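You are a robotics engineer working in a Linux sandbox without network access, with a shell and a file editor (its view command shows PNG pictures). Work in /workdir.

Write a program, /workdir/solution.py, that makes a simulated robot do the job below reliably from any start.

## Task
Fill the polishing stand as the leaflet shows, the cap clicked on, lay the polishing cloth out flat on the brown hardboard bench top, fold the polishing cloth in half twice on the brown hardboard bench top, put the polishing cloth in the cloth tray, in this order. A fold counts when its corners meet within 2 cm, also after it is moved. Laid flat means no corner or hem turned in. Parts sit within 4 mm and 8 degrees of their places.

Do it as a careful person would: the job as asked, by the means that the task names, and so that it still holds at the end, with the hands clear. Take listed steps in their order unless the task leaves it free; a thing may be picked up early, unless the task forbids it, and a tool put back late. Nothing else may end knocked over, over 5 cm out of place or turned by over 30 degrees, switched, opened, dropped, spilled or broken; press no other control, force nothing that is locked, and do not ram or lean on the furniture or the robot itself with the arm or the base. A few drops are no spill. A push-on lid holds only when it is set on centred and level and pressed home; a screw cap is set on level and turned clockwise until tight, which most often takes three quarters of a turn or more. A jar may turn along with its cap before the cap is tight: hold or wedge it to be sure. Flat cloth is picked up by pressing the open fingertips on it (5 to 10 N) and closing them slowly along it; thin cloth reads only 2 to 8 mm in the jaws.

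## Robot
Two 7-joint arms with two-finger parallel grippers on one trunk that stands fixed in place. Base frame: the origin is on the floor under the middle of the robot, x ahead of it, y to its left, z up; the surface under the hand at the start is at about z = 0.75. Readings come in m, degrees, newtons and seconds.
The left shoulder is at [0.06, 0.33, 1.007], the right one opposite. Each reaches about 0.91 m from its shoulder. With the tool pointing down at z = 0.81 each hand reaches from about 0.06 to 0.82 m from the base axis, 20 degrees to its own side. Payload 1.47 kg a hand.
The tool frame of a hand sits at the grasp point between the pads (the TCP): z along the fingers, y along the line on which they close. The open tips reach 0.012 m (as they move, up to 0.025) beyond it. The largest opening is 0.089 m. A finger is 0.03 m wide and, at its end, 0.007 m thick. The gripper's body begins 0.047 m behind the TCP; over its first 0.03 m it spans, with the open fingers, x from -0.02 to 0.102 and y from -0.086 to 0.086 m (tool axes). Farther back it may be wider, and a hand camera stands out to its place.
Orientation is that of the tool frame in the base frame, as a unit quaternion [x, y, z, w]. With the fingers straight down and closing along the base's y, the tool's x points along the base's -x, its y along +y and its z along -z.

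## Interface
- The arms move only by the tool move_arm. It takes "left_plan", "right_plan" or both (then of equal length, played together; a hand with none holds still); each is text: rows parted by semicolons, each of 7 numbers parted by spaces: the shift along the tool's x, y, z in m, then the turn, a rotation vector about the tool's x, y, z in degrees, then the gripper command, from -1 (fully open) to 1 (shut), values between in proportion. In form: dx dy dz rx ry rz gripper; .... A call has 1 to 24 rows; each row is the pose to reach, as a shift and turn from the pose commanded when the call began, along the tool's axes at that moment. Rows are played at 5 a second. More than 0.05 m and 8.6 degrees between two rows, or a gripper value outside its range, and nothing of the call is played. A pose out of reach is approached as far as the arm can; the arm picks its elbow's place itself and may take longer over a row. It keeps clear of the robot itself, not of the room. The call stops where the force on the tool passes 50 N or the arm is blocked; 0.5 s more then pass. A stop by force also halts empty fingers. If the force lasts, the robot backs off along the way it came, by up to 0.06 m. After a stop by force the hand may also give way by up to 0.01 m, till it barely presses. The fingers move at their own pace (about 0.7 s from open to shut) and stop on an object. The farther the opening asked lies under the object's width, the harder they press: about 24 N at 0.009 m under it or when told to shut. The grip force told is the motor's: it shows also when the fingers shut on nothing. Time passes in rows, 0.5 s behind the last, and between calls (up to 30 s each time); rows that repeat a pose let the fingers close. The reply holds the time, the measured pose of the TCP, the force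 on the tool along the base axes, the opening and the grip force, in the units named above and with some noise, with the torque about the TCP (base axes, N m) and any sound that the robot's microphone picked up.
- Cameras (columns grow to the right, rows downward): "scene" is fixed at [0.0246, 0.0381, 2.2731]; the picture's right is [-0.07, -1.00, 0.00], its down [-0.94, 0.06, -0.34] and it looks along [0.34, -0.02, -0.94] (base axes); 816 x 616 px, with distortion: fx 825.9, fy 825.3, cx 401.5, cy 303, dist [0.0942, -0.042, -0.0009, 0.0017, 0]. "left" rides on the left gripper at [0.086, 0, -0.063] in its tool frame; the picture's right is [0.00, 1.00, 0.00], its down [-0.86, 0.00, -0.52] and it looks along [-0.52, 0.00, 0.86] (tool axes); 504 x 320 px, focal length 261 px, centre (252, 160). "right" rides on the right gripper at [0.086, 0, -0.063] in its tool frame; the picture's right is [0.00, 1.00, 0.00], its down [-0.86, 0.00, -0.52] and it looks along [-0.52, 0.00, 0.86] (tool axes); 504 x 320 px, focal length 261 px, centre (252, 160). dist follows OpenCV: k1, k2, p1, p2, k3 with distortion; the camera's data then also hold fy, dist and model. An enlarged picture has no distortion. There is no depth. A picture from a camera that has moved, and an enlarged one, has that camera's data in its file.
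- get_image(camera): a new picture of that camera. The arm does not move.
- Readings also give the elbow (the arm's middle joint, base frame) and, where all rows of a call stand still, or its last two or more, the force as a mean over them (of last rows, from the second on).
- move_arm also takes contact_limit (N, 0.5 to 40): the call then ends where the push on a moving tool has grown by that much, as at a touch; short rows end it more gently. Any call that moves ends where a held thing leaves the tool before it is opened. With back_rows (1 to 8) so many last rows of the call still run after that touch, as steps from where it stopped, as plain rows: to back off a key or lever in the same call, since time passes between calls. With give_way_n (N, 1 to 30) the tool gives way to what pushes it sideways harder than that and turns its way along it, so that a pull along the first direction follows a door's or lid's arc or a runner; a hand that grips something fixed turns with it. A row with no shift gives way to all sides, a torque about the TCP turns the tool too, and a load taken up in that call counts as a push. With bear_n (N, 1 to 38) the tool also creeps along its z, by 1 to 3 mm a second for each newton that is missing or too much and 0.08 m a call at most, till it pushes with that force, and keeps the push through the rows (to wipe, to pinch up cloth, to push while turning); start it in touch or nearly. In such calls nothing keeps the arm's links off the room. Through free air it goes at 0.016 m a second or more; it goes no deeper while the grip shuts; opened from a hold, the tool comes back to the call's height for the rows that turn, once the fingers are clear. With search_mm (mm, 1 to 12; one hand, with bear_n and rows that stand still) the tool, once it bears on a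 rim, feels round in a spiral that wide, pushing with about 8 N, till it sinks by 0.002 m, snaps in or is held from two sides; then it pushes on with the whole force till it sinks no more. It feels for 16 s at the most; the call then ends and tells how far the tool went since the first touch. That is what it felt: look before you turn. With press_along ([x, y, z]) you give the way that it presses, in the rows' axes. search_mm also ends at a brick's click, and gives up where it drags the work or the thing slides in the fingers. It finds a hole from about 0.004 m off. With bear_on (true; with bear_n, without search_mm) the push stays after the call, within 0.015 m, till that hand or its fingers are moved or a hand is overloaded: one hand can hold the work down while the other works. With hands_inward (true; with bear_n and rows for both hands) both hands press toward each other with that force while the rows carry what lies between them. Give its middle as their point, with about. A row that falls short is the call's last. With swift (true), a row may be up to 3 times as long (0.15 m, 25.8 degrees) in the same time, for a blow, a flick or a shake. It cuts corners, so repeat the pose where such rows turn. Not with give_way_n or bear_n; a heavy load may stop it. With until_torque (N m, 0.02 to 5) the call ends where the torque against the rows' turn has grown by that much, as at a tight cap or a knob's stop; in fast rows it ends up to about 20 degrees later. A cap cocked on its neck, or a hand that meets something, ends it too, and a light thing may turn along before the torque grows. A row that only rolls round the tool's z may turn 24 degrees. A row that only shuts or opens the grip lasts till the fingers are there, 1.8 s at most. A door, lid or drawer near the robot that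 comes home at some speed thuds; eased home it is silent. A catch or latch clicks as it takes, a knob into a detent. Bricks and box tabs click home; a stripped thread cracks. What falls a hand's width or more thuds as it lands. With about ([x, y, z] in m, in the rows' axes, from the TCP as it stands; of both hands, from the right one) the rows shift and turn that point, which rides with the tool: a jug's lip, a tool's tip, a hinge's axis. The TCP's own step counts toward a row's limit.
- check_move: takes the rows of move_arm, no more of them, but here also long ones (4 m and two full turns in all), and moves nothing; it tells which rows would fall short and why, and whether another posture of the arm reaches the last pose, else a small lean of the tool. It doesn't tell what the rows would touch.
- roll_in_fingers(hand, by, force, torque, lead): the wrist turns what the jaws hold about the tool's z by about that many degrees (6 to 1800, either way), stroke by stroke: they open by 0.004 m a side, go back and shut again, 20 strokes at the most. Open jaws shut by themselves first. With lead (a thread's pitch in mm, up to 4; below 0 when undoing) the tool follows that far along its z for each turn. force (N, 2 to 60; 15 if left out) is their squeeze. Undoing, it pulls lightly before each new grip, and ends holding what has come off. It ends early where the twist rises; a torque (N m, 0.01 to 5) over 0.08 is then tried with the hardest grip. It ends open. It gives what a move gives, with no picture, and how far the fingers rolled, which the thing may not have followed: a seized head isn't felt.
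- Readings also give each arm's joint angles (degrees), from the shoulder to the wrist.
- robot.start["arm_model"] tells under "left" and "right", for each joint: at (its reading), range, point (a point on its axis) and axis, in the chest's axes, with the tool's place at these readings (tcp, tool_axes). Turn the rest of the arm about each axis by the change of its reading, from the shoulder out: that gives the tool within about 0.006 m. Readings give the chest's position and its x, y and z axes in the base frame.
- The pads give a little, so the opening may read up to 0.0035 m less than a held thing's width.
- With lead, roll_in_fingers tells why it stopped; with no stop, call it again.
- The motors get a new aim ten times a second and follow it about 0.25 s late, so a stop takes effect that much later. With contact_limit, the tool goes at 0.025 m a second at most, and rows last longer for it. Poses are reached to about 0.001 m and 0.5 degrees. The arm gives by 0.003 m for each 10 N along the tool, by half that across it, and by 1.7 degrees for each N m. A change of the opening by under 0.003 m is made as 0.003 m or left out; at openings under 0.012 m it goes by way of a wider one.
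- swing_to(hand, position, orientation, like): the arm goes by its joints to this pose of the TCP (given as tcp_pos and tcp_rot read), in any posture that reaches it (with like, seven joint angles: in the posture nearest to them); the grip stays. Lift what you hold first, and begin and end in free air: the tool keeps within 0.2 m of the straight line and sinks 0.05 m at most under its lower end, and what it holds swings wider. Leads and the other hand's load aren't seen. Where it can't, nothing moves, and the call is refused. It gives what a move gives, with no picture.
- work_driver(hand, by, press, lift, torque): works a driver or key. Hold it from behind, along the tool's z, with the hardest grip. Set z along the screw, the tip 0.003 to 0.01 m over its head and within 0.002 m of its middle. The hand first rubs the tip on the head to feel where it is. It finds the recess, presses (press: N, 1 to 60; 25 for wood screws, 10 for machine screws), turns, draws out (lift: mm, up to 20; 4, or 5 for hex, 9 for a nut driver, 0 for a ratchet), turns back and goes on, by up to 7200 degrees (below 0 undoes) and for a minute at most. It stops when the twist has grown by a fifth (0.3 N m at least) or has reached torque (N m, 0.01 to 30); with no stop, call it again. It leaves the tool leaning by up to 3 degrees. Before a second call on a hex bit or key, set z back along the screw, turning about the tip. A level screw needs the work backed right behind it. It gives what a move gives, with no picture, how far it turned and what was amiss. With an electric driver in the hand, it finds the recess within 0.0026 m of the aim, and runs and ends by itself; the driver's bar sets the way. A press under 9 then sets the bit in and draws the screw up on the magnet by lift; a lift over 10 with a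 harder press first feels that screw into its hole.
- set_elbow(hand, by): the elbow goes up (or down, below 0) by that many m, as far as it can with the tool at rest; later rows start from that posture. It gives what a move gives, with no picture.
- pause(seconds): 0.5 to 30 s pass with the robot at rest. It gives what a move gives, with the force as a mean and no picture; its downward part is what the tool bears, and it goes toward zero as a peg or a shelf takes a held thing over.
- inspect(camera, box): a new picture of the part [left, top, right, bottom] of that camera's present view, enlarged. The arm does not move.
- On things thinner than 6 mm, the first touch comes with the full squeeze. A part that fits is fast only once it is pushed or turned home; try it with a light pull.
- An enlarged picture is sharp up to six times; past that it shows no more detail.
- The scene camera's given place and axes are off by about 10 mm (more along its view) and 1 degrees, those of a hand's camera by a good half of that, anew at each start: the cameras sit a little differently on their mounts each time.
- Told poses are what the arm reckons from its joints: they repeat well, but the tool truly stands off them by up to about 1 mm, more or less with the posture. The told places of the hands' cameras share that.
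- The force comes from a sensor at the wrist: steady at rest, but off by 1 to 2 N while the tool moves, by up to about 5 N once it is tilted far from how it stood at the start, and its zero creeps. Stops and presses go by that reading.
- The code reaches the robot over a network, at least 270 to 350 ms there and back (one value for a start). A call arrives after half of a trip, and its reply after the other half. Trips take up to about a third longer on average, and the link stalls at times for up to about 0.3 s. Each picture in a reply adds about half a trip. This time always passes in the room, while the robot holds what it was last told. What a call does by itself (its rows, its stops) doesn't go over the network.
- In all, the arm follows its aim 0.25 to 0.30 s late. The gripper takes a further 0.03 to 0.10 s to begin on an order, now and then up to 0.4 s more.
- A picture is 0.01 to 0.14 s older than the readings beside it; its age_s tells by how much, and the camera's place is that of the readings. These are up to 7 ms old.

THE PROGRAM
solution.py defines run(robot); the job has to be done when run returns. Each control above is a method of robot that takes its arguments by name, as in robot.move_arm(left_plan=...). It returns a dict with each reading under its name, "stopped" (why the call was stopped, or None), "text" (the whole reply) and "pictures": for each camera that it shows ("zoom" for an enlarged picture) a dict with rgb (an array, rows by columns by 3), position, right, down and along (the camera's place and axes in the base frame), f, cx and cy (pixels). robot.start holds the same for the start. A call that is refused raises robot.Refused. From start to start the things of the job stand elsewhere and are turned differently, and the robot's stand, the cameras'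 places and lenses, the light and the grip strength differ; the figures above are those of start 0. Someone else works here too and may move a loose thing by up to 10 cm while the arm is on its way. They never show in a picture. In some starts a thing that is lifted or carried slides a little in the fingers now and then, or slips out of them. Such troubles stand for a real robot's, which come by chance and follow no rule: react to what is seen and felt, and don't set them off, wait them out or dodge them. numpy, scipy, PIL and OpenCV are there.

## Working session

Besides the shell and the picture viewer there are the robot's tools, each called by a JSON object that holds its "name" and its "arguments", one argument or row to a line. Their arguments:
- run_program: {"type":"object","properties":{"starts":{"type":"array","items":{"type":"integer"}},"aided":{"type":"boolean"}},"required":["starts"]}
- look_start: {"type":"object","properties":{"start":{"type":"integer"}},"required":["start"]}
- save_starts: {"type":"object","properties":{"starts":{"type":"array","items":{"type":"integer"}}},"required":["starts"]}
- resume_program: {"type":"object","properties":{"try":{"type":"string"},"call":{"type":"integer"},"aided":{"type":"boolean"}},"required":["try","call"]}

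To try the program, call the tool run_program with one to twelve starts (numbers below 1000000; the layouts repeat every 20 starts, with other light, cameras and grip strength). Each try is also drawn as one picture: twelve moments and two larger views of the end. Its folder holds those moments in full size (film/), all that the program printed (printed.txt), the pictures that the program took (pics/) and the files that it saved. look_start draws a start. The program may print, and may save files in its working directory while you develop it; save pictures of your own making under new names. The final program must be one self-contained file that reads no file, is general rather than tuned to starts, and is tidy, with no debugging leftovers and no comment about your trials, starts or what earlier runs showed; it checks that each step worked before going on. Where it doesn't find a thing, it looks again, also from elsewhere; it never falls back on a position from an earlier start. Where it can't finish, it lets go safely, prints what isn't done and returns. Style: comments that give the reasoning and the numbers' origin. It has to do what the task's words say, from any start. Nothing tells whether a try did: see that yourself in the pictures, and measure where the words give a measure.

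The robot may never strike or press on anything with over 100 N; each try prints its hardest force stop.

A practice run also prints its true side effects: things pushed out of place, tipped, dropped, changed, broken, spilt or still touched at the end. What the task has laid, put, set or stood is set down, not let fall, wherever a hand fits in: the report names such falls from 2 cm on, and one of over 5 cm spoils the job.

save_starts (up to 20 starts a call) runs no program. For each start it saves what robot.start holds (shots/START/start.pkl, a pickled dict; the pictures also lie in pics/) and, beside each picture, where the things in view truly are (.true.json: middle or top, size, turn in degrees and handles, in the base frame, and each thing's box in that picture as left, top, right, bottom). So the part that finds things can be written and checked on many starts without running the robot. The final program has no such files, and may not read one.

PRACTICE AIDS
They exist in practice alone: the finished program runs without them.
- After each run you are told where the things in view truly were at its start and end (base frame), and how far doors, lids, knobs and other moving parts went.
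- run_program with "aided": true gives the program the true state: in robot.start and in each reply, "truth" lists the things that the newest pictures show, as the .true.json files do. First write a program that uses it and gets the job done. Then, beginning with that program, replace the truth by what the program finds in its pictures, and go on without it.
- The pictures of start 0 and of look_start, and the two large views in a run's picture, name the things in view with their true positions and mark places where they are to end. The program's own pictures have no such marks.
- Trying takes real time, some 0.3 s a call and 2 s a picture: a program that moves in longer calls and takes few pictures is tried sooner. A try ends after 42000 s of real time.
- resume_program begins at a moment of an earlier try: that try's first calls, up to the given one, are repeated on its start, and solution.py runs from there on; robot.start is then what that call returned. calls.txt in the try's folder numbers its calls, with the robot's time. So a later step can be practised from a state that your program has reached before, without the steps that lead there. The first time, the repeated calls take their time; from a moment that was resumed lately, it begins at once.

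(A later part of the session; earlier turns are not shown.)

```bash
cd /workdir && cat src/50_outline.py src/60_hands.py src/70_cloth.py
```

```text
# ----------------------------------------------------------------------------
# The cloth as the cameras see it
# ----------------------------------------------------------------------------

SIDE = 0.312            # of the square cloth's outline when it lies flat, m
THICKNESS = 0.002


class Corner:
    """A pointed place of the outline.

    `before` and `after` are the directions of the two edges away from it, going
    anticlockwise; `flaw` tells how unlike a true corner of the cloth it is, and
    `way` how far round the outline it lies.
    """

    def __init__(self, xy, before, after, flaw, way):
        self.xy, self.before, self.after, self.flaw, self.way = xy, before, after, flaw, way
        self.inward = unit(before + after)


class Outline:
    """The cloth's footprint: what all views agree to be yellow at the bench's level."""

    def __init__(self, views, chart, z):
        self.chart, self.views = chart, views
        points = chart.points(z + THICKNESS)
        seen = sum(view.sample(view.clear, points) for view in views)
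        other = sum(view.sample((1 - view.mask("yellow")) * view.clear, points) for view in views)
        yellow = ((seen > 0.9) & (other < 0.5 * np.maximum(1, seen - 1))).astype(np.uint8)
        yellow = cv2.morphologyEx(yellow, cv2.MORPH_CLOSE, np.ones((3, 3), np.uint8))
        contours, _ = cv2.findContours(yellow, cv2.RETR_EXTERNAL, cv2.CHAIN_APPROX_NONE)
        contour = max(contours, key=cv2.contourArea, default=np.zeros((1, 1, 2), np.int32))
        self.area = cv2.contourArea(contour) * chart.cell ** 2
        self.share = self.area / SIDE ** 2
        self.mask = cv2.drawContours(np.zeros_like(yellow), [contour], -1, 1, -1)
        self.points = chart.place(contour[:, 0])
        if cv2.contourArea(self.points.astype(np.float32), True) < 0:
            self.points = self.points[::-1]
        self.length = cv2.arcLength(contour, True) * chart.cell
        self.middle = chart.low + np.array(ndimage.center_of_mass(self.mask)) * chart.cell
        self.whole = bool(np.all(seen[cv2.dilate(self.mask, np.ones((5, 5), np.uint8)) > 0] > 0.9))

    @cached_property
    def corners(self):
        """The places where two straight edges meet at about a right angle, anticlockwise."""
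        way = np.r_[0, np.cumsum(np.linalg.norm(np.diff(self.points, axis=0), axis=1))]
        points = np.array([np.interp(np.arange(0, way[-1], 0.002), way, axis) for axis in self.points.T]).T
        found = []
        for k in range(len(points)):
            sides = [points[(k + sense * np.arange(3, 19)) % len(points)] for sense in (-1, 1)]
            lines = [np.linalg.svd(side - side.mean(axis=0))[2][0] for side in sides]
            before, after = [line * np.sign(line @ (side[-1] - side[0])) for line, side in zip(lines, sides)]
            angle, xy, flaw = wrap(heading(before) - heading(after)), points[k], 99.0
            if 20 < angle < 140:
                s = np.linalg.solve(np.c_[before, -after], sides[1].mean(axis=0) - sides[0].mean(axis=0))[0]
                point = sides[0].mean(axis=0) + s * before
                bent = sum(np.std((side - point) @ left_of(line)) for side, line in zip(sides, lines))
                blunt = np.linalg.norm(point - xy)
                xy, flaw = point if blunt < 0.005 else xy, abs(angle - 88) / 25 + bent / 0.002 + blunt / 0.004
            found.append(Corner(xy, before, after, flaw, 0.002 * k))
        least = ndimage.minimum_filter1d([corner.flaw for corner in found], 21, mode="wrap")
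        return [corner for corner, best in zip(found, least) if corner.flaw == best < 99]

    @cached_property
    def quad(self):
        """The four corners that span the largest area, anticlockwise."""
        hull = cv2.approxPolyDP(cv2.convexHull((1000 * self.points).astype(np.float32)), 1.5, True)[:, 0] / 1000
        fours = hull[list(itertools.combinations(range(len(hull)), 4))] if len(hull) > 3 else self.box[None]
        a, b = fours[:, 2] - fours[:, 0], fours[:, 3] - fours[:, 1]
        areas = a[:, 0] * b[:, 1] - a[:, 1] * b[:, 0]
        best = np.abs(areas).argmax()
        quad = fours[best][::1 if areas[best] > 0 else -1].astype(float)
        # The picture blunts a corner; where its edges meet is truer.
        return np.array([next((corner.xy for corner in self.corners if np.linalg.norm(corner.xy - xy) < 0.006), xy)
                         for xy in quad])

    @property
    def sides(self):
        return np.linalg.norm(self.quad - np.roll(self.quad, -1, axis=0), axis=1)

    @property
    def diagonals(self):
        return np.linalg.norm(self.quad[:2] - self.quad[2:], axis=1)

    @property
    def waviness(self):
        """How far the outline strays from the straight lines between its four corners."""
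        quad = (1000 * self.quad).astype(np.float32)
        return max(abs(cv2.pointPolygonTest(quad, (float(x), float(y)), True)) for x, y in 1000 * self.points[::3]) / 1000

    @cached_property
    def box(self):
        """The corners of the least rectangle round the outline."""
        return cv2.boxPoints(cv2.minAreaRect((1000 * self.points).astype(np.float32))).astype(float) / 1000

    def axes(self, near):
        """Middle of that rectangle, its axis nearest to a direction, and its size along and across that."""
        u, v = sorted((self.box[1] - self.box[0], self.box[2] - self.box[1]), key=lambda e: -abs(unit(e) @ near))
        return self.box.mean(axis=0), unit(u) * np.sign(u @ near), np.linalg.norm(u), np.linalg.norm(v)

    def depth(self, xy):
        """How far inside the outline a place lies; below zero outside."""
        return cv2.pointPolygonTest((1000 * self.points).astype(np.float32), (1000.0 * xy[0], 1000.0 * xy[1]), True) / 1000

    def gap(self, toward):
        """How far the cloth stays from the box's corner in a direction; 0 if it has a sharp corner there."""
        middle = self.box.mean(axis=0)
        apex = max(self.box, key=lambda xy: unit(xy - middle) @ direction(toward))
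        tip = max(self.points, key=lambda xy: xy @ direction(toward))
        sharp = any(corner.flaw < 2.0 and np.linalg.norm(corner.xy - tip) < 0.007 for corner in self.corners)
        gap = -self.depth(apex)
        # The picture's blur and a slight curl blunt a corner by up to 8 mm.
        return 0.0 if sharp or gap < 0.008 else gap

    def is_flat(self, slack):
        """A corner turned in by as little as 15 mm bends the outline by 20; a fold takes area and length."""
        return (self.whole and self.share > 0.965 and self.waviness < slack
                and np.abs(self.sides - SIDE).max() < slack + 0.003
                and np.abs(self.diagonals - math.sqrt(2) * SIDE).max() < slack + 0.005)

    def extent(self, origin, toward):
        """How far the cloth reaches from a point on it, measured over a finger's width."""
        offsets = self.points - origin
        return (offsets[np.abs(offsets @ left_of(toward)) < 0.015] @ toward).max(initial=0.0)

    def differs(self, view, xy, z):
        """The shares of the cloth and of the bare bench round a place that a new view shows otherwise."""
        offsets = np.stack(np.mgrid[-0.06:0.061:0.003, -0.06:0.061:0.003], -1)
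        points = np.dstack([xy + offsets, np.full(offsets.shape[:2], z + THICKNESS)])
        was, now = self.chart.lookup(self.mask, points[..., :2]) > 0.5, view.sample(view.mask("yellow"), points) > 0.5
        seen = view.sees(points)
        return (seen & was & ~now).sum() / max(seen.sum(), 1), (seen & ~was & now).sum() / max(seen.sum(), 1)
# ----------------------------------------------------------------------------
# Two hands on the cloth
# ----------------------------------------------------------------------------

PRESS = 7.0             # N on the open fingertips for a pinch: the middle of what the task advises
SLIDE = 3.0             # N on shut fingertips to slide the cloth: it clings to them far more than to the bench
ONE_LAYER = 0.0012      # a pinch of one layer reads 2 to 3 mm, an empty one 0
CROSSING = 0.14         # fingertips over the bench on the way: above the capped bottle
POISED = 0.075          # and before they go down: above a heap of cloth


class Stance:
    """Both hands' places as figures that can be blended without the hands crossing.

    middle: between the fingertips; height: theirs over the bench; angle: the turn of the
    line from right to left, 0 when they are side by side; half: half their distance;
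    yaws and pitches: of the left and the right tool, the yaws not wrapped.
    """

    def __init__(self, middle, height, angle, half, yaws, pitches=(0.0, 0.0)):
        self.middle, self.height, self.angle, self.half = np.array(middle, float), height, angle, half
        self.yaws, self.pitches = np.array(yaws, float), np.array(pitches, float)

    @classmethod
    def on(cls, left, right, yaws=(0.0, 0.0)):
        return cls((left + right) / 2, 0.0, wrap(heading(left - right) - 90), np.linalg.norm(left - right) / 2, yaws)

    def but(self, **changes):
        return Stance(**{**vars(self), **changes})

    def turned(self, by, middle):
        return self.but(middle=middle, angle=self.angle + by, yaws=self.yaws + by)

    def toward(self, other, share):
        return Stance(**{name: value + share * (vars(other)[name] - value) for name, value in vars(self).items()})

    @property
    def spots(self):
        return [self.middle + side * self.half * direction(self.angle + 90) for side in (1, -1)]


def blended(stances, count=4):
    return [a.toward(b, (k + 1) / count) for a, b in zip(stances, stances[1:]) for k in range(count)]


class Hands:
    """The moves that all work on the cloth is made of."""

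    def __init__(self, rig, bench, obstacles):
        self.rig, self.bench, self.z = rig, bench, bench.z
        self.arms = rig.arms
        self.obstacles = obstacles

    def poses(self, stance, opening=0.0):
        return {arm: arm.leaning(at(xy, self.z + stance.height), tool(yaw, pitch), opening)
                for arm, xy, yaw, pitch in zip(self.arms, stance.spots, stance.yaws, stance.pitches)}

    def room(self, p, R, opening):
        return clearance(hand_boxes(opening), p, R, self.obstacles)

    def pitch_for(self, arm, xy, yaw, opening, start=0.0):
        """The least pitch with which a hand can press both fingertips on a spot, or None.

        Only pitch keeps the two tips level, so no other lean will do for a pinch.
        """
        across = direction(yaw + 90) * (opening / 2 + 0.007)
        if abs(yaw - arm.azimuth(xy)) > 150 or self.bench.margin([xy + across, xy - across]) < 0.008:
            return None
        for pitch in start + np.array([0, 6, -6, 12, -12, 18, -18]):
            R = tool(yaw, pitch)
            p = at(xy, self.z) - tip_reach(opening) * R[:, 2]
            if min(self.room(p, R, opening), self.room(p + 0.03 * UP, R, opening)) > 0.006 and arm.bends(p, R):
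                return pitch
        return None

    def allows(self, stances, opening=0.0):
        """Whether the hands can take these stances, clear of each other and of all that stands about."""
        if any(abs(yaw - arm.azimuth(xy)) > 152 for stance in stances
               for arm, xy, yaw in zip(self.arms, stance.spots, stance.yaws)):
            return False
        for stance in stances:
            poses = self.poses(stance, opening)
            left, right = [arm.spheres(p, R, opening) for arm, (p, R) in poses.items()]
            if left is None or right is None or any(self.room(p, R, opening) < 0.004 for p, R in poses.values()):
                return False
            if (spatial.distance.cdist(left[:, :3], right[:, :3]) - left[:, 3:] - right[:, 3]).min() < 0.012:
                return False
        return True

    def approach(self, grip):
        """The way from side by side to just over a grip; the hands turn before they close in."""
        wide = grip.but(height=CROSSING, half=max(grip.half, 0.13))
        return blended([Stance(grip.middle, 0.25, 0.0, 0.15, (0, 0)), wide], 3) + [
            grip.but(height=CROSSING - 0.02), grip.but(height=POISED)]

    def can_take(self, grip, opening=0.0):
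        return self.allows([grip] + self.approach(grip)[::-1], opening)

    def glide(self, stances, step=0.03, opening=None):
        ways = [self.poses(stance, opening or 0.0) for stance in stances]
        return self.rig.follow({arm: [(*poses[arm], opening) for poses in ways] for arm in self.arms}, step, onward=True)

    def shift(self, moves, step=0.015, **options):
        """Move {arm: [(shift, opening), ...]} from where the hands are, without turning."""
        return self.rig.follow({arm: [(arm.p + shift, None, opening) for shift, opening in way]
                                for arm, way in moves.items()}, step, onward=True, **options)

    def land(self, spots, force):
        """Bring the fingertips down on {arm: xy} and let them bear; False if they meet something hard first."""
        moves = {}
        for arm, xy in spots.items():
            sink = lowest(finger_boxes(arm.width), arm.p, arm.R) - self.z - 0.012
            moves[arm] = [(at(xy - arm.tip[:2], -sink), None)]
        stop = self.shift(moves, 0.01)
        if stop or any(np.linalg.norm(arm.force) > 12 for arm in spots):
            log("   no landing", stop, *[arm.force for arm in spots])  #D
            return False
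        self.rig.stay(spots, 6, onward=True, bear_n=force)
        return True

    def slide(self, stances, step=0.014):
        """Move bearing fingertips through stances; where a hand leans, its lowest edge keeps its height."""
        fingers, ways = finger_boxes(0.0), [self.poses(stance) for stance in stances]
        paths = {}
        for arm in self.arms:
            level = lowest(fingers, arm.p, arm.R)
            paths[arm] = [(at(p, level - lowest(fingers, at(p, 0), R)), R, None) for p, R in (way[arm] for way in ways)]
        return self.rig.follow(paths, step, onward=True, bear_n=SLIDE)

    def pinch(self, spots, force=PRESS):
        """Press the open fingertips on {arm: xy} and close them slowly; returns the hands that hold cloth."""
        if not self.land(spots, force):
            return []
        log("   landed", *["%s h %.1f F %.0f" % (a.name[0], 1000 * (a.tip[2] - self.z), a.force[2]) for a in spots])  #D
        self.rig.follow({arm: [(None, None, opening) for opening in np.linspace(arm.grip, 0, 7)[1:]] for arm in spots},
                        onward=True, bear_n=force)
        log("   pinch", *["%s w %.1f" % (a.name[0], a.width * 1000) for a in spots])  #D
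        return [arm for arm in spots if arm.width > ONE_LAYER]

    def hold(self, least=ONE_LAYER):
        return all(arm.width > least for arm in self.arms)

    def unpinch(self, opening):
        """Undo a pinch: open again while pressing, which draws the pleat out."""
        if self.land({arm: arm.tip[:2] for arm in self.arms}, SLIDE):
            self.rig.follow({arm: [(None, None, w) for w in np.linspace(arm.grip, opening, 7)[1:]] for arm in self.arms},
                            onward=True, bear_n=PRESS)
        self.withdraw(self.arms, opening)

    def withdraw(self, arms, opening=None):
        """Open, if asked to, and draw the fingers out upward."""
        if opening is not None and any(arm.grip < opening - 0.003 for arm in arms):
            self.shift({arm: [(0.003 * UP, (arm.grip + opening) / 2)] + [(0.004 * UP, opening)] * 2 for arm in arms})
        paths = {}
        for arm in arms:
            back = arm.p - 0.03 * arm.R[:, 2]
            paths[arm] = [(back, None, None), (arm.drawn_in(back + 0.05 * UP, arm.R), None, None)]
        self.rig.follow(paths, 0.02, onward=True)

    def stretch(self, most):
        """Draw the hands apart until the cloth between them is taut; returns half their distance."""
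        left, right = self.arms
        apart = unit(at(left.p - right.p, 0))
        for _ in range(4):
            gap, pull = np.linalg.norm(left.tip - right.tip), (right.force - left.force) @ apart / 2
            # The wrists' force readings are good to about a newton.
            if gap > most - 0.002 or pull > 1.25:
                break
            self.shift({left: [(apart * (most - gap) / 2, None)], right: [(apart * (gap - most) / 2, None)]},
                       0.004, contact_limit=1.5)
        gap, pull = np.linalg.norm(left.tip - right.tip), (right.force - left.force) @ apart / 2
        log("   taut at %.0f pull %.1f w %.1f %.1f" % (1000 * gap, pull, 1000 * left.width, 1000 * right.width))  #D
        # Each newton of pull has stretched cloth and arms by about a millimetre.
        return (gap - 0.001 * max(pull, 0)) / 2
# ----------------------------------------------------------------------------
# The cloth's place of work
# ----------------------------------------------------------------------------

# Camera x, y from the stand's, yaw and pitch for looking over the right arm's side.
TRAY_SURVEY = [(0.42, -0.35, 60, 25), (0.50, -0.45, 95, 10), (0.56, -0.45, 15, 38), (0.47, -0.60, 0, 27),
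               (0.54, -0.75, -25, 38), (0.50, -0.75, -70, 10)]


class Workplace:
    """The free part of the bench between the stand and the tray, and the cloth on it."""

    def __init__(self, rig, bench, stand, standing):
        self.rig, self.bench, self.z = rig, bench, bench.z
        self.left, self.right = rig.arms
        self.stand, self.standing = stand, standing
        self.hands = Hands(rig, bench, standing)
        self.tray = self.fixtures = self.site = None

    def begin(self):
        """Calibrate the right camera, find the tray and choose where to work."""
        self.park(self.left)
        for turned in (0, 15, -15):
            views = self.rig.views_from(self.right, [
                camera_pose([x, self.stand.T[1, 3] + y, self.z + SURVEY_HEIGHT - 0.04 * (k % 2)], yaw + turned, pitch)
                for k, (x, y, yaw, pitch) in enumerate(TRAY_SURVEY)], self.z + 0.25)
            mount, _, agreed = fit_mount(views, self.z, 0.0003)
            log("right mount", mount, agreed)  #D
            if agreed >= 30:
                self.right.mount = mount
            for view in views:
                view.correct(self.right.mount)
            self.bench.add(views)
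            if self.find_tray(views):
                return self.choose_site()
        raise Trouble("the tray was not found")

    def park(self, arm):
        side = 1 if arm is self.left else -1
        self.rig.travel({arm: (at(arm.shoulder + [0.32, 0.12 * side], self.z + 0.33), tool(0), OPEN)},
                        self.z + 0.33, ROW_STEP)

    def find_tray(self, views):
        beside = self.bench.chart.points(0)[..., 1] < self.stand.T[1, 3] - 0.3
        T, rating = find_fixture(TRAY, views, self.bench.chart, self.z, self.bench.top * beside)
        log("tray", T[:2, 3], heading(T[:, 0]), rating)  #D
        if rating > 0.25:
            self.tray = Thing(TRAY, T)
            walls = [polyline(rectangle([0, 0], half, half, z), 0.004)[0]
                     for half in (TRAY_HALF, TRAY_HALF - 0.004) for z in np.linspace(0.002, TRAY_TOP, 6)]
            walls = moved(T, np.concatenate(walls))
            self.hands.obstacles = np.concatenate([self.standing, walls])
            self.fixtures = spatial.cKDTree(np.concatenate([self.stand.cloud, walls])[:, :2])
        return rating > 0.25

    def choose_site(self):
        """The middle of the square in which the flat cloth has the most room and is best within reach."""
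        things = [self.stand.cloud[::5], self.tray.cloud[::20], self.bench.leaflet[self.bench.leaflet[:, 2] < self.z + 0.02]]

        def merit(xy):
            corners = rectangle(xy, SIDE / 2, SIDE / 2, 0)[:, :2]
            reach = [np.linalg.norm(corner - arm.shoulder) for corner, arm in
                     zip(corners, (self.right, self.right, self.left, self.left))]
            stand, tray, leaflet = [np.abs(points[:, :2] - xy).max(axis=1).min() - SIDE / 2 for points in things]
            margins = np.array([self.bench.margin(corners) - 0.015, stand - 0.005, tray, leaflet + 0.01,
                                min(reach) - 0.19, 0.77 - max(reach)])
            return -np.exp(-margins / 0.015).sum()

        middle = self.stand.T[:2, 3] + [-0.09, -0.335]
        self.site = max((middle + offset for offset in itertools.product(np.arange(-0.05, 0.06, 0.01),
                                                                         np.arange(-0.06, 0.06, 0.005))), key=merit)
        log("site", self.site, self.site - middle, merit(self.site))  #D

    @property
    def edge(self):
        """The x of the bench's front edge."""
        return next(x for x in np.arange(self.site[0], 0, -0.002) if self.bench.margin([x, self.site[1]]) < 0.002)

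    def look(self, centre=None, z=None):
        """The cloth's outline from both hands' cameras; they move if it is not all in view."""
        centre = first = self.site if centre is None else centre
        for aside in (None, (0, 0), (0, -0.15), (0, 0.15), (0.1, 0), (0, 0)):
            self.rig.travel({arm: (*camera_pose(at(centre + side * 0.14 * Y, self.z + 0.45), 0, 24), OPEN)
                             for arm, side in ((self.left, 1), (self.right, -1))}, self.z + CROSSING + 0.03, ROW_STEP)
            outline = Outline([self.rig.look(arm) for arm in self.rig.arms],
                              Chart(centre - 0.42, centre + 0.42, 0.001), z or self.z)
            found = outline.area > 0.08 * SIDE ** 2
            if found and (outline.whole or aside is not None):
                return outline
            centre = np.clip(outline.middle, first - 0.15, first + 0.15) if found else first + (aside or 0)
        raise Trouble("the cloth was not found")

    def in_place(self, outline, spots):
        """Whether the cloth still lies under the hands as it was seen; someone may have moved it."""
        arm = max(spots, key=lambda arm: arm is self.right)
        lost, gained = outline.differs(self.rig.look(arm), spots[arm], self.z)
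        log("   differs %.2f %.2f" % (lost, gained))  #D
        return lost < 0.15

    def poise(self, outline, stance, opening):
        """Go over a stance; returns {arm: xy} to come down on, or nothing if the cloth is not there."""
        spots = dict(zip(self.rig.arms, stance.spots))
        stop = self.hands.glide(self.hands.approach(stance), 0.04, opening)
        log("   poised", stop) if stop else None  #D
        return spots if not stop and self.in_place(outline, spots) else {}

    def run_up(self, last, toward, longest):
        """How far behind the hands' last stance hanging cloth can come down on the bare bench."""
        hem = np.linspace(*last.but(half=last.half + 0.03).spots, 20)
        for far in np.arange(longest, 0, -0.005):
            line = hem - far * toward
            if self.bench.margin(line) > 0.01 and self.fixtures.query(line)[0].min() > 0.005:
                return far
        return 0.0

    def steer(self, outline, start, way):
        """Slide the cloth under two fingertips so that `start` on it passes the way's (place, turn) pairs.

        The cloth is stiff enough in its plane to follow as a whole. False if the hands cannot do it.
        """
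        hands, total = self.hands, way[-1][1]
        grips = []
        for angle, ahead, half, outward in itertools.product(range(-90, 91, 15), (0.035, 0.0, 0.07), (0.09, 0.06), (0, 90)):
            # Pressing on the far half leaves the near hem free to pass over the bench's edge.
            grip = Stance(start + ahead * direction(-total), 0.0, angle, half, (angle + outward, angle - outward))
            if min(outline.depth(xy) for xy in grip.spots) > 0.015 and (outward or half > 0.08):
                grips.append((abs(angle + total / 2) + 500 * abs(ahead - 0.035) + 1000 * (0.09 - half) + outward / 3, grip))
        for _, grip in sorted(grips, key=lambda entry: entry[0])[:40]:
            stances = [grip.turned(by, xy + spun(grip.middle - start, by)) for xy, by in way]
            if self.bench.margin([s.spots for s in stances]) > 0.022 and hands.allows(stances) and hands.can_take(grip):
                break
        else:
            log("  no way to steer")  #D
            return False
        log("  steer by %.0f angle %.0f half %.2f" % (total, grip.angle, grip.half), grip.yaws, grip.middle - start)  #D
        spots = self.poise(outline, grip, 0.0)
        if spots and hands.land(spots, SLIDE):
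            stop = hands.slide(blended([grip] + stances, 2))
            log("   slid", stop, self.left.force, self.right.force)  #D
        hands.withdraw(self.rig.arms)
        return True

    def recentre(self, outline, by=0.0):
        return self.steer(outline, outline.middle, [((outline.middle + self.site) / 2, by / 2), (self.site, by)])
```

```bash
cd /workdir && cat src/72_flatten.py src/74_fold.py src/76_stow.py
```

```text
# ----------------------------------------------------------------------------
# Laying the cloth out flat
# ----------------------------------------------------------------------------

# A corner is pinched along its diagonal, so far in that the outer finger is wholly on the cloth.
CORNER_OPENING, CORNER_INSET = 0.055, 0.047
# Fingertips behind their last place and over the bench while they lay hanging cloth down. Its
# low hem touches first and is dragged for some centimetres, which draws the sheet straight.
LAY_OPEN = [(0.345, 0.27), (0.28, 0.235), (0.16, 0.14), (0.04, 0.045), (0.0, 0.022)]
HANG = 0.33             # fingertips over the bench when the cloth hangs free from two corners
NEARLY_OPEN = 0.78      # from this share of its area on, what is amiss lies along the hems


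class Spreader:
    """Opens the heap by lifting, then combs out turned corners and pulls out pleats."""

    def __init__(self, place):
        self.place, self.hands, self.rig, self.z = place, place.hands, place.rig, place.z
        self.spoiled = []                  # places where a pinch has failed or has just let go

    def flatten(self):
        """Work on the cloth until it lies flat; returns its outline."""
        lifts, done = 0, []
        for _ in range(40):
            outline = self.place.look()
            # After much tidying, a waviness that is too slight for a turned corner will do.
            if outline.is_flat(0.007 if len(done) < 5 else 0.011):
                return outline
            if outline.share > NEARLY_OPEN and len(done) < 8 and self.tidy(outline, done):
                lifts, self.spoiled = 0, []
                continue
            lifts, done = lifts + 1, []
            if lifts % 6 and self.spread(outline):
                continue
            if np.linalg.norm(outline.middle - self.place.site) < 0.03 or not self.place.recentre(outline):
                self.gather(outline)
        raise Trouble("the cloth does not lie flat")

    # Lifting

    def doubt(self, corner):
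        return corner.flaw + 3.0 * sum(np.linalg.norm(corner.xy - xy) < 0.05 for xy in self.spoiled)

    def pairs(self, outline):
        """Pairs of corners, anticlockwise, the likeliest ends of one hem first."""
        pairs = []
        for a, b in itertools.permutations(outline.corners, 2):
            chord, way = b.xy - a.xy, (b.way - a.way) % outline.length
            if 0.1 < np.linalg.norm(chord) < SIDE + 0.013 and way < 0.42:
                between = [c.flaw for c in outline.corners if 0.03 < (c.way - a.way) % outline.length < way - 0.03]
                cost = (self.doubt(a) + self.doubt(b) + 1.5 * (2 - (a.after - b.before) @ unit(chord))
                        + 2 * max(0.0, 2.5 - min(between, default=9)) + 20 * max(0.0, way - SIDE - 0.02)
                        + 20 * max(0.0, 0.2 - way))
                pairs.append((cost, a, b))
        return sorted(pairs, key=lambda pair: pair[0])

    def corner_grips(self, arm, corner, end, angle):
        """A hand's ways to pinch a corner: cost, spot, yaw, pitch, and its yaw when the cloth is laid.

        `end` is the corner's inward direction then, and `angle` the turn from there back to now.
        """
        grips = []
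        for deeper, turned, side in itertools.product((0.0, 0.02), (0, 25, -25), (90, -90)):
            xy, last = corner.xy + (CORNER_INSET + deeper) * corner.inward, wrap(end + side + turned)
            yaw = last + angle + wrap(heading(corner.inward) + side + turned - last - angle)
            pitch = self.hands.pitch_for(arm, xy, yaw, CORNER_OPENING)
            if pitch is not None:
                grips.append((abs(turned) / 30 + 40 * deeper + abs(pitch) / 30 + abs(yaw - arm.azimuth(xy)) / 600,
                              xy, yaw, pitch, last))
        return sorted(grips, key=lambda grip: grip[0])[:3]

    def spread_plans(self, outline):
        """Ways to take two corners and lay the cloth down by them, with their costs.

        With `sense` 1 the hands end near the robot, with -1 far from it. They turn with the
        cloth so that the same face stays up: a corner that is rolled over ends up turned in.
        """
        for (cost, a, b), sense in itertools.product(self.pairs(outline)[:8], (1, -1)):
            corners = (a, b)[::sense]
            angle = Stance.on(corners[0].xy, corners[1].xy).angle
            if abs(angle) > 110:
                continue
            for left, right in itertools.product(*[
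                    self.corner_grips(arm, corner, 90 - 90 * sense - 45 * sense * hand, angle)
                    for arm, corner, hand in zip(self.rig.arms, corners, (1, -1))]):
                costs, spots, yaws, pitches, ends = zip(left, right)
                # Turning far in the air tangles a heap, and toward the robot there is more room to drag it.
                yield (cost + sum(costs) + (1 - outline.share) * (abs(angle) / 35 + 1.0 - sense),
                       Stance.on(*spots, yaws).but(pitches=pitches), ends, sense)

    def spread(self, outline):
        """Lift the cloth by two corners and lay it down by dragging; False if no two can be taken."""
        hands, place = self.hands, self.place
        for cost, grip, ends, sense in sorted(self.spread_plans(outline), key=lambda plan: plan[0])[:40]:
            last = Stance(place.site - sense * (SIDE / 2 - 0.033) * X, LAY_OPEN[-1][1], 0.0, 0.123, ends)
            start = place.run_up(last, -sense * X, LAY_OPEN[0][0])
            hang = last.but(middle=last.middle + sense * start * X, height=HANG, half=grip.half)
            lift = [grip.toward(hang, share).but(height=min(HANG, 0.08 + 0.4 * share)) for share in np.arange(1, 7) / 6]
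            if hands.can_take(grip, CORNER_OPENING) and hands.allows(lift + [last]):
                break
        else:
            log("  no way to spread")  #D
            return False
        log("  spread cost %.1f sense %d angle %.0f" % (cost, sense, grip.angle), grip.yaws, ends, grip.pitches, *grip.spots)  #D
        if self.take_corners(outline, grip):
            stop = hands.glide(lift)
            half = hands.stretch(0.275) if hands.hold() else last.half
            stop = hands.glide([last.but(middle=last.middle + sense * min(far, start) * X, height=height, half=half)
                                for far, height in LAY_OPEN])
            log("   laid", stop, *[arm.width for arm in self.rig.arms])  #D
            self.spoiled = [arm.tip[:2] for arm in self.rig.arms]
            self.release_corners({arm: unit(arm.R[:2, 1] * np.sign(arm.R[:2, 1] @ (side * Y - sense * X)))
                                  for arm, side in zip(self.rig.arms, (1, -1))})
        return True

    def take_corners(self, outline, grip):
        """Pinch with both hands and lift a little; an empty hand tries once more, further in."""
        hands, spots = self.hands, self.place.poise(outline, grip, CORNER_OPENING)
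        holding = hands.pinch(spots) if spots else []
        if len(holding) == 1:
            arm = self.rig.other(holding[0])
            inward = arm.R[:2, 1] * np.sign(arm.R[:2, 1] @ (outline.middle - spots[arm]))
            hands.shift({arm: [(0.03 * UP, 0.02), (at(0.012 * inward, 0.03), 0.065)]})
            hands.pinch({arm: spots[arm] + 0.012 * inward})
        if spots and hands.hold():
            hands.glide([grip.but(height=0.03), grip.but(height=0.08)], 0.02)
            if hands.hold():
                return True
            log("   lost on lifting", *[arm.width for arm in self.rig.arms])  #D
            hands.glide([grip.but(height=0.03)], 0.015)
        else:
            self.spoiled += [xy for arm, xy in spots.items() if arm.width <= ONE_LAYER]
        hands.withdraw(self.rig.arms, 0.045)
        return False

    def release_corners(self, outward):
        """Set the pinched corners down and iron the pleats out as the fingers open.

        Coming down inward makes the loose tips trail outward. Then the inner
        fingers stay, while the outer ones draw the corners flat.
        """
        hands = self.hands
        hands.shift({arm: [(at(-0.012 * out, self.z + 0.007 - lowest(finger_boxes(0.0), arm.p, arm.R)), None)]
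                     for arm, out in outward.items()}, 0.008)
        self.rig.stay(outward, 4, onward=True, bear_n=SLIDE)
        moves = {}
        for arm, out in outward.items():
            far = next((far for far in np.arange(0.045, 0, -0.005)
                        if hands.room(arm.p + at(out * far, 0), arm.R, CORNER_OPENING) > 0.004
                        and self.place.bench.margin(arm.tip[:2] + out * (far + 0.035)) > 0.005), 0.0)
            moves[arm] = ([(at(out * min(opening / 2, far), 0), opening) for opening in np.linspace(0, CORNER_OPENING, 8)[1:]]
                          + [(at(out * far, 0), None)])
        hands.shift(moves, 0.006, bear_n=SLIDE)
        hands.withdraw(list(outward))

    def gather(self, outline):
        """Lift the cloth by one corner and trail it over the bench, which shakes out folds and bares others."""
        hands, place = self.hands, self.place
        options = []
        for corner, arm, side, deeper in itertools.product(outline.corners, self.rig.arms, (90, -90, 45, -45), (0, 0.03)):
            xy, yaw = corner.xy + (CORNER_INSET + deeper) * corner.inward, heading(corner.inward) + side
            yaw = arm.azimuth(xy) + wrap(yaw - arm.azimuth(xy))
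            options.append((self.doubt(corner) + (abs(side) < 90) + 75 * deeper + abs(yaw - arm.azimuth(xy)) / 300
                            + 2 * np.linalg.norm(xy - arm.shoulder), arm, xy, yaw))
        options += [(99, arm, outline.middle, yaw) for arm in self.rig.arms for yaw in (0, 45, -45, 90, -90)]
        for _, arm, xy, yaw in sorted(options, key=lambda option: option[0]):
            pitch = hands.pitch_for(arm, xy, yaw, 0.065)
            if pitch is not None:
                break
        else:
            raise Trouble("the cloth is out of reach")
        log("  gather", arm.name, xy, yaw, pitch)  #D
        place.park(self.rig.other(arm))
        self.rig.travel({arm: (*arm.leaning(at(xy, self.z + POISED), tool(yaw, pitch), 0.065), 0.065)},
                        self.z + CROSSING + 0.02)
        self.spoiled.append(xy)
        if place.in_place(outline, {arm: xy}) and hands.pinch({arm: xy}):
            site, end = place.site, place.site - 0.13 * X
            way = [(xy, 0.1), ((xy + site) / 2, 0.3), (site + 0.1 * X, 0.44), (site + 0.12 * X, 0.33),
                   (site, 0.15), (end + 0.02 * X, 0.04), (end, 0.02)]
            self.rig.follow({arm: [(*arm.leaning(at(spot, self.z + height), tool(yaw * max(0, 1 - k / 2))), None)
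                                   for k, (spot, height) in enumerate(way)]}, 0.03, onward=True)
            self.spoiled = [end]
        hands.withdraw([arm], 0.05)

    # Tidying

    def tidy(self, outline, done):
        """Pull if all corners lie bare, else comb. `done` lists (turn or None for a pull, share before)."""
        spin = wrap(heading(outline.box[1] - outline.box[0]), 90)
        gaps = {quarter: outline.gap(spin + 45 + 90 * quarter) for quarter in range(4)}     # from far left, anticlockwise
        turns = [by for by, _ in done if by is not None]
        futile = bool(done) and outline.share < done[-1][1] + 0.012
        pulled = [by is None for by, _ in done[-2:]]
        log("  tidy gaps", [round(1000 * gap) for gap in gaps.values()], "futile", futile)  #D
        if max(gaps.values()) == 0 and not (futile and pulled == [True, True]) and self.pull(outline):
            done.append((None, outline.share))
            return True
        # The worst corner is brought to the front; a hem that is turned in shows only as a lack of length.
        _, _, length, width = outline.axes(X)
        worst = max(gaps, key=gaps.get)
        by = {0: 90, 3: -90}.get(worst, 0) if gaps[worst] else 0 if length < width else 90
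        if by == 0 and turns[-1:] == [0] and (futile or len(turns) > 1 and turns[-2] == 0):
            by = 90 if gaps[0] >= gaps[3] else -90
        if by and not gaps[worst]:
            by = next((last for last in turns[::-1] if last), by)
        done.append((by, outline.share))
        return self.comb(outline, by - spin, max(gaps[worst], (SIDE - min(length, width)) / 1.4))

    def comb(self, outline, by, gap):
        """Turn the cloth, slide its near hem out over the bench's edge, and draw it back.

        What was folded under drops open out there, and the edge strokes it out on the way back.
        """
        place, edge = self.place, self.place.edge
        middle, _, length, _ = outline.axes(direction(-by))
        # A corner's flap reaches 1.4 times the gap that it leaves under the hem.
        overhang = float(np.clip(1.4 * gap + 0.03, 0.055, 0.085))
        # The cloth turns where its corners keep farthest from the stand and the tray.
        pivot = max((np.array([edge + 0.16, y]) for y in place.site[1] + np.arange(-0.05, 0.055, 0.005)),
                    key=lambda xy: min(place.fixtures.query(xy)[0], 0.235) - 0.01 * abs(xy[1] - place.site[1]))
        turning = [(pivot, by * share) for share in np.linspace(0, 1, 5)] if abs(by) > 20 else []
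        out = np.array([edge + length / 2 - overhang, pivot[1]])
        back = np.array([edge + 0.035 + SIDE - length / 2, place.site[1]])
        log("  comb by %.0f overhang %.0f" % (by, 1000 * overhang))  #D
        return place.steer(outline, middle, turning + [(out, by), (out, by), (back, by)])

    def pull(self, outline):
        """Press the two corners of the shorter diagonal down and slide them to where a flat square has them."""
        hands, quad, middle = self.hands, outline.quad, outline.quad.mean(axis=0)
        spin = heading(sum(spun(corner - middle, -90 * k) for k, corner in enumerate(quad)))
        goals = np.array([middle + (SIDE / math.sqrt(2) + 0.004) * direction(spin + 90 * k) for k in range(4)])
        first = int(outline.diagonals.argmin())
        ends = sorted((first, first + 2), key=lambda k: -quad[k][1])
        start = Stance.on(*[quad[k] + 0.03 * unit(middle - quad[k]) for k in ends])
        end = Stance.on(*[goals[k] + 0.03 * unit(middle - quad[k]) for k in ends])
        if self.place.bench.margin(start.spots + end.spots) < 0.02:
            return False
        for yaws in itertools.product((0, 45, -45, 90, -90), repeat=2):
            if hands.allows([end.but(yaws=yaws)]) and hands.can_take(start.but(yaws=yaws)):
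                break
        else:
            return False
        log("  pull", *[(1000 * (goals[k] - quad[k])).round() for k in ends])  #D
        spots = self.place.poise(outline, start.but(yaws=yaws), 0.0)
        if spots and hands.land(spots, SLIDE):
            hands.slide([end.but(yaws=yaws)], 0.006)
        hands.withdraw(self.rig.arms)
        return True
# ----------------------------------------------------------------------------
# Folding the cloth
# ----------------------------------------------------------------------------

LAY_FOLDED = [(0.23, 0.165), (0.23, 0.145), (0.15, 0.11), (0.03, 0.035), (0.0, 0.016)]     # like LAY_OPEN


class Fold:
    """How a fold is made.

    opening, force: of the pinch; grasp: the least that it reads when it has all layers;
    inset: of the fingers' middle from the cloth's edge. Laid to one side, the upper half
    takes the inner bend and comes out longer, which pinching off the middle by `bias` makes up for.
    lays: for each angle of the hands, the direction to lay the cloth down in.
    """

    def __init__(self, opening, force, grasp, inset, bias, lays):
        self.opening, self.force, self.grasp, self.inset, self.bias, self.lays = opening, force, grasp, inset, bias, lays


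# The first crease ends up pointing away from the robot, so that the hands are side by side for the second.
FIRST = Fold(0.05, PRESS, ONE_LAYER, 0.019, 0.0055, {-90: -90, 90: -90, -75: -75, -60: -60})
SECOND = Fold(0.075, 10.0, 0.0034, 0.022, 0.007, {0: 180, 15: 195})


class Folder:
    """Folds by pinching both ends of a middle line, lifting so that the halves hang, and laying them to one side."""

    def __init__(self, place):
        self.place, self.hands, self.rig = place, place.hands, place.rig

    def plans(self, outline, fold):
        """Costs, grips, the hands' lean and their last angle."""
        quad = outline.quad
        middles = (quad + np.roll(quad, -1, axis=0)) / 2
        for k, sides in itertools.product(range(4), itertools.product((90, -90), repeat=2)):
            middle, along = (middles[k] + middles[k - 2]) / 2, unit(middles[k] - middles[k - 2])
            # The second crease runs across the cloth, between its long sides.
            if fold is SECOND and outline.sides[k] < outline.sides[k - 1]:
                continue
            grip = Stance.on(*[middle + sense * along * (outline.extent(middle, sense * along) - fold.inset)
                               for sense in (1, -1)])
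            grip = grip.but(yaws=grip.angle + np.array(sides))
            hands = list(zip(self.rig.arms, grip.spots, grip.yaws))
            twist = sum(abs(yaw - arm.azimuth(xy)) for arm, xy, yaw in hands)
            stretch = max(0.0, *(np.linalg.norm(xy - arm.shoulder) - 0.68 for arm, xy, _ in hands))
            # Leaning helps where the wrists would come too close to each other or to a forearm.
            for angle, lean in itertools.product(fold.lays, (0, -3, -7, 12)):
                if abs(grip.angle) < 120 and abs(angle - grip.angle) < 100:
                    bias = fold.bias * direction(fold.lays[angle] - angle + grip.angle)
                    yield (twist / 5 + 600 * stretch + abs(angle - grip.angle) + 4 * abs(lean),
                           grip.but(middle=grip.middle - bias), lean, angle)

    def plan(self, outline, fold):
        """The grip, the stances that lay the cloth down and their direction; None if there is no way."""
        hands, place = self.hands, self.place
        for _, grip, lean, angle in sorted(self.plans(outline, fold), key=lambda plan: plan[0]):
            pitches = [hands.pitch_for(arm, xy, yaw, fold.opening, lean)
                       for arm, xy, yaw in zip(self.rig.arms, grip.spots, grip.yaws)]
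            if None in pitches:
                continue
            grip, toward = grip.but(pitches=pitches), direction(fold.lays[angle])
            last = grip.turned(angle - grip.angle, place.site + 0.06 * toward)
            start = place.run_up(last, toward, LAY_FOLDED[0][0])
            lay = [last.but(middle=last.middle - min(far, start) * toward, height=height) for far, height in LAY_FOLDED]
            lay = blended([grip.but(height=0.17), lay[0]], 3) + lay[1:]
            if start > 0.16 and hands.can_take(grip, fold.opening) and hands.allows(lay):
                log("  fold angle %.0f to %.0f start %.3f" % (grip.angle, angle, start), grip.yaws, grip.pitches, *grip.spots)  #D
                return grip, lay, toward
        log("  no way to fold")  #D
        return None

    def fold(self, outline, fold):
        """One attempt at a fold; the next look tells what came of it."""
        hands, plan = self.hands, self.plan(outline, fold)
        if plan is None:
            long = max(outline.box[1] - outline.box[0], outline.box[2] - outline.box[1], key=np.linalg.norm)
            self.place.recentre(outline, -wrap(heading(long), 90 if fold is FIRST else 180))
            return
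        grip, lay, toward = plan
        spots = self.place.poise(outline, grip, fold.opening)
        if not spots:
            return hands.withdraw(self.rig.arms)
        hands.pinch(spots, fold.force)
        if hands.hold(fold.grasp):
            hands.glide([grip.but(height=0.03), grip.but(height=0.06)], 0.012)
            log("   lifted", *[arm.width for arm in self.rig.arms])  #D
        if not hands.hold(fold.grasp - 0.0004):
            return hands.unpinch(fold.opening)
        hands.glide([grip.but(height=0.17)], 0.015)
        half = hands.stretch(2 * grip.half + 0.008)
        stop = hands.glide([stance.but(half=half) for stance in lay], 0.018)
        log("   laid", stop, *[arm.width for arm in self.rig.arms])  #D
        # The trailing fingers stay while the grip opens, then push the standing crease over as they leave.
        hands.shift({arm: [(at(0.015 * toward, 0.002), 0.03), (at(0.03 * toward, 0.004), None),
                           (at(0.06 * toward, 0.004), None)] for arm in self.rig.arms}, 0.01)
        hands.withdraw(self.rig.arms)
# ----------------------------------------------------------------------------
# Putting the cloth in the tray
# ----------------------------------------------------------------------------

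SCOOP_LEAN = 25         # degrees: one finger goes under the crease, the other comes down on top
SCOOP_OPENING = 0.05
ALL_LAYERS = 0.0045     # four layers read 6 mm and more


class Stower:
    """Takes the folded cloth by its last crease, which holds all layers, and tows it over the tray's wall."""

    def __init__(self, place):
        self.place, self.hands, self.rig, self.z = place, place.hands, place.rig, place.z
        self.arm = place.right

    def pose(self, xy, yaw, height, spin, opening):
        """The tool's pose with the inner edge of its lower fingertip at a place, and the wrist toward `yaw`."""
        R = turn(at(direction(yaw + 90), 0), SCOOP_LEAN) @ tool(yaw + spin)
        lower = R[:, 1] * np.sign(R[:2, 1] @ direction(yaw))
        tip = at(xy, self.z + height + 0.007 * math.sin(math.radians(SCOOP_LEAN)))
        return tip - lower * opening / 2 - tip_reach(opening) * R[:, 2], R

    def trail(self, start, yaw):
        """Places, headings and heights for fingertips that tow the cloth into the tray, as a car tows a trailer."""
        tray = self.place.tray.T
        centre = tray[:2, 3]
        axis = max((direction(heading(tray[:, 0]) + 90 * k) for k in range(4)), key=lambda axis: axis @ (centre - start))
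        goal = centre + 0.062 * axis
        gate = centre - min(0.16, 0.7 * (centre - start) @ axis) * axis
        share = np.linspace(0, 1, 200)[:, None]
        handles = [start, start + 0.05 * direction(yaw), gate, gate, goal]
        path = sum(math.comb(4, k) * share ** k * (1 - share) ** (4 - k) * handle for k, handle in enumerate(handles))
        axle, way, gone = start - 0.11 * direction(yaw), [], 0.0
        for before, xy in zip(path, path[1:]):
            axle, gone = xy + 0.11 * unit(axle - xy), gone + np.linalg.norm(xy - before)
            left = np.linalg.norm(goal - xy)
            way.append((xy, heading(xy - axle), min(0.075, 0.004 + 1.2 * gone, TRAY_FLOOR + 0.006 + 0.6 * left)))
        return way[3::8] + way[-1:]

    def stow(self, outline, crease):
        """One attempt; `crease` is about the direction from the cloth's middle to its last crease."""
        rig, arm, hands = self.rig, self.arm, self.hands
        self.place.park(self.place.left)
        middle, out, _, _ = outline.axes(crease)
        edge = middle + out * outline.extent(middle, out)
        before, under = edge + 0.008 * out, edge - 0.012 * out
        way = self.trail(under, heading(out))
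        spin = min((90, -90), key=lambda spin: max(abs(wrap(yaw + spin - arm.azimuth(xy))) for xy, yaw, _ in way))

        def pose(xy, height, opening=SCOOP_OPENING):
            return *self.pose(xy, heading(out), height, spin, opening), opening

        rig.travel({arm: pose(before, 0.06)}, self.z + CROSSING, ROW_STEP)
        if not self.place.in_place(outline, {arm: edge}):
            return
        rig.go(arm, *pose(before, 0.008), step=0.01)
        rig.go(arm, *pose(before, -0.004), step=0.002, contact_limit=2)
        height = arm.p[2] - pose(before, 0)[0][2] + 0.0006
        rig.follow({arm: [pose(before, height), pose(under, height)]}, 0.008, onward=True)
        rig.follow({arm: [pose(under, height, opening) for opening in np.linspace(SCOOP_OPENING, 0.01, 7)[1:]]
                    + [(*pose(under, height, 0.008)[:2], 0.0)] * 2}, onward=True)
        log("  scoop h %.1f w %.1f" % (1000 * height, 1000 * arm.width))  #D
        if arm.width > ALL_LAYERS:
            stop = rig.follow({arm: [(*self.pose(*point, spin, 0.006), 0.0) for point in way]}, 0.012, onward=True)
            log("  trailed", stop, arm.width)  #D
        hands.shift({arm: [(at(0.008 * direction(heading(-arm.R[:, 2])), 0), 0.022)] * 2}, 0.005)
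        hands.withdraw([arm])
```

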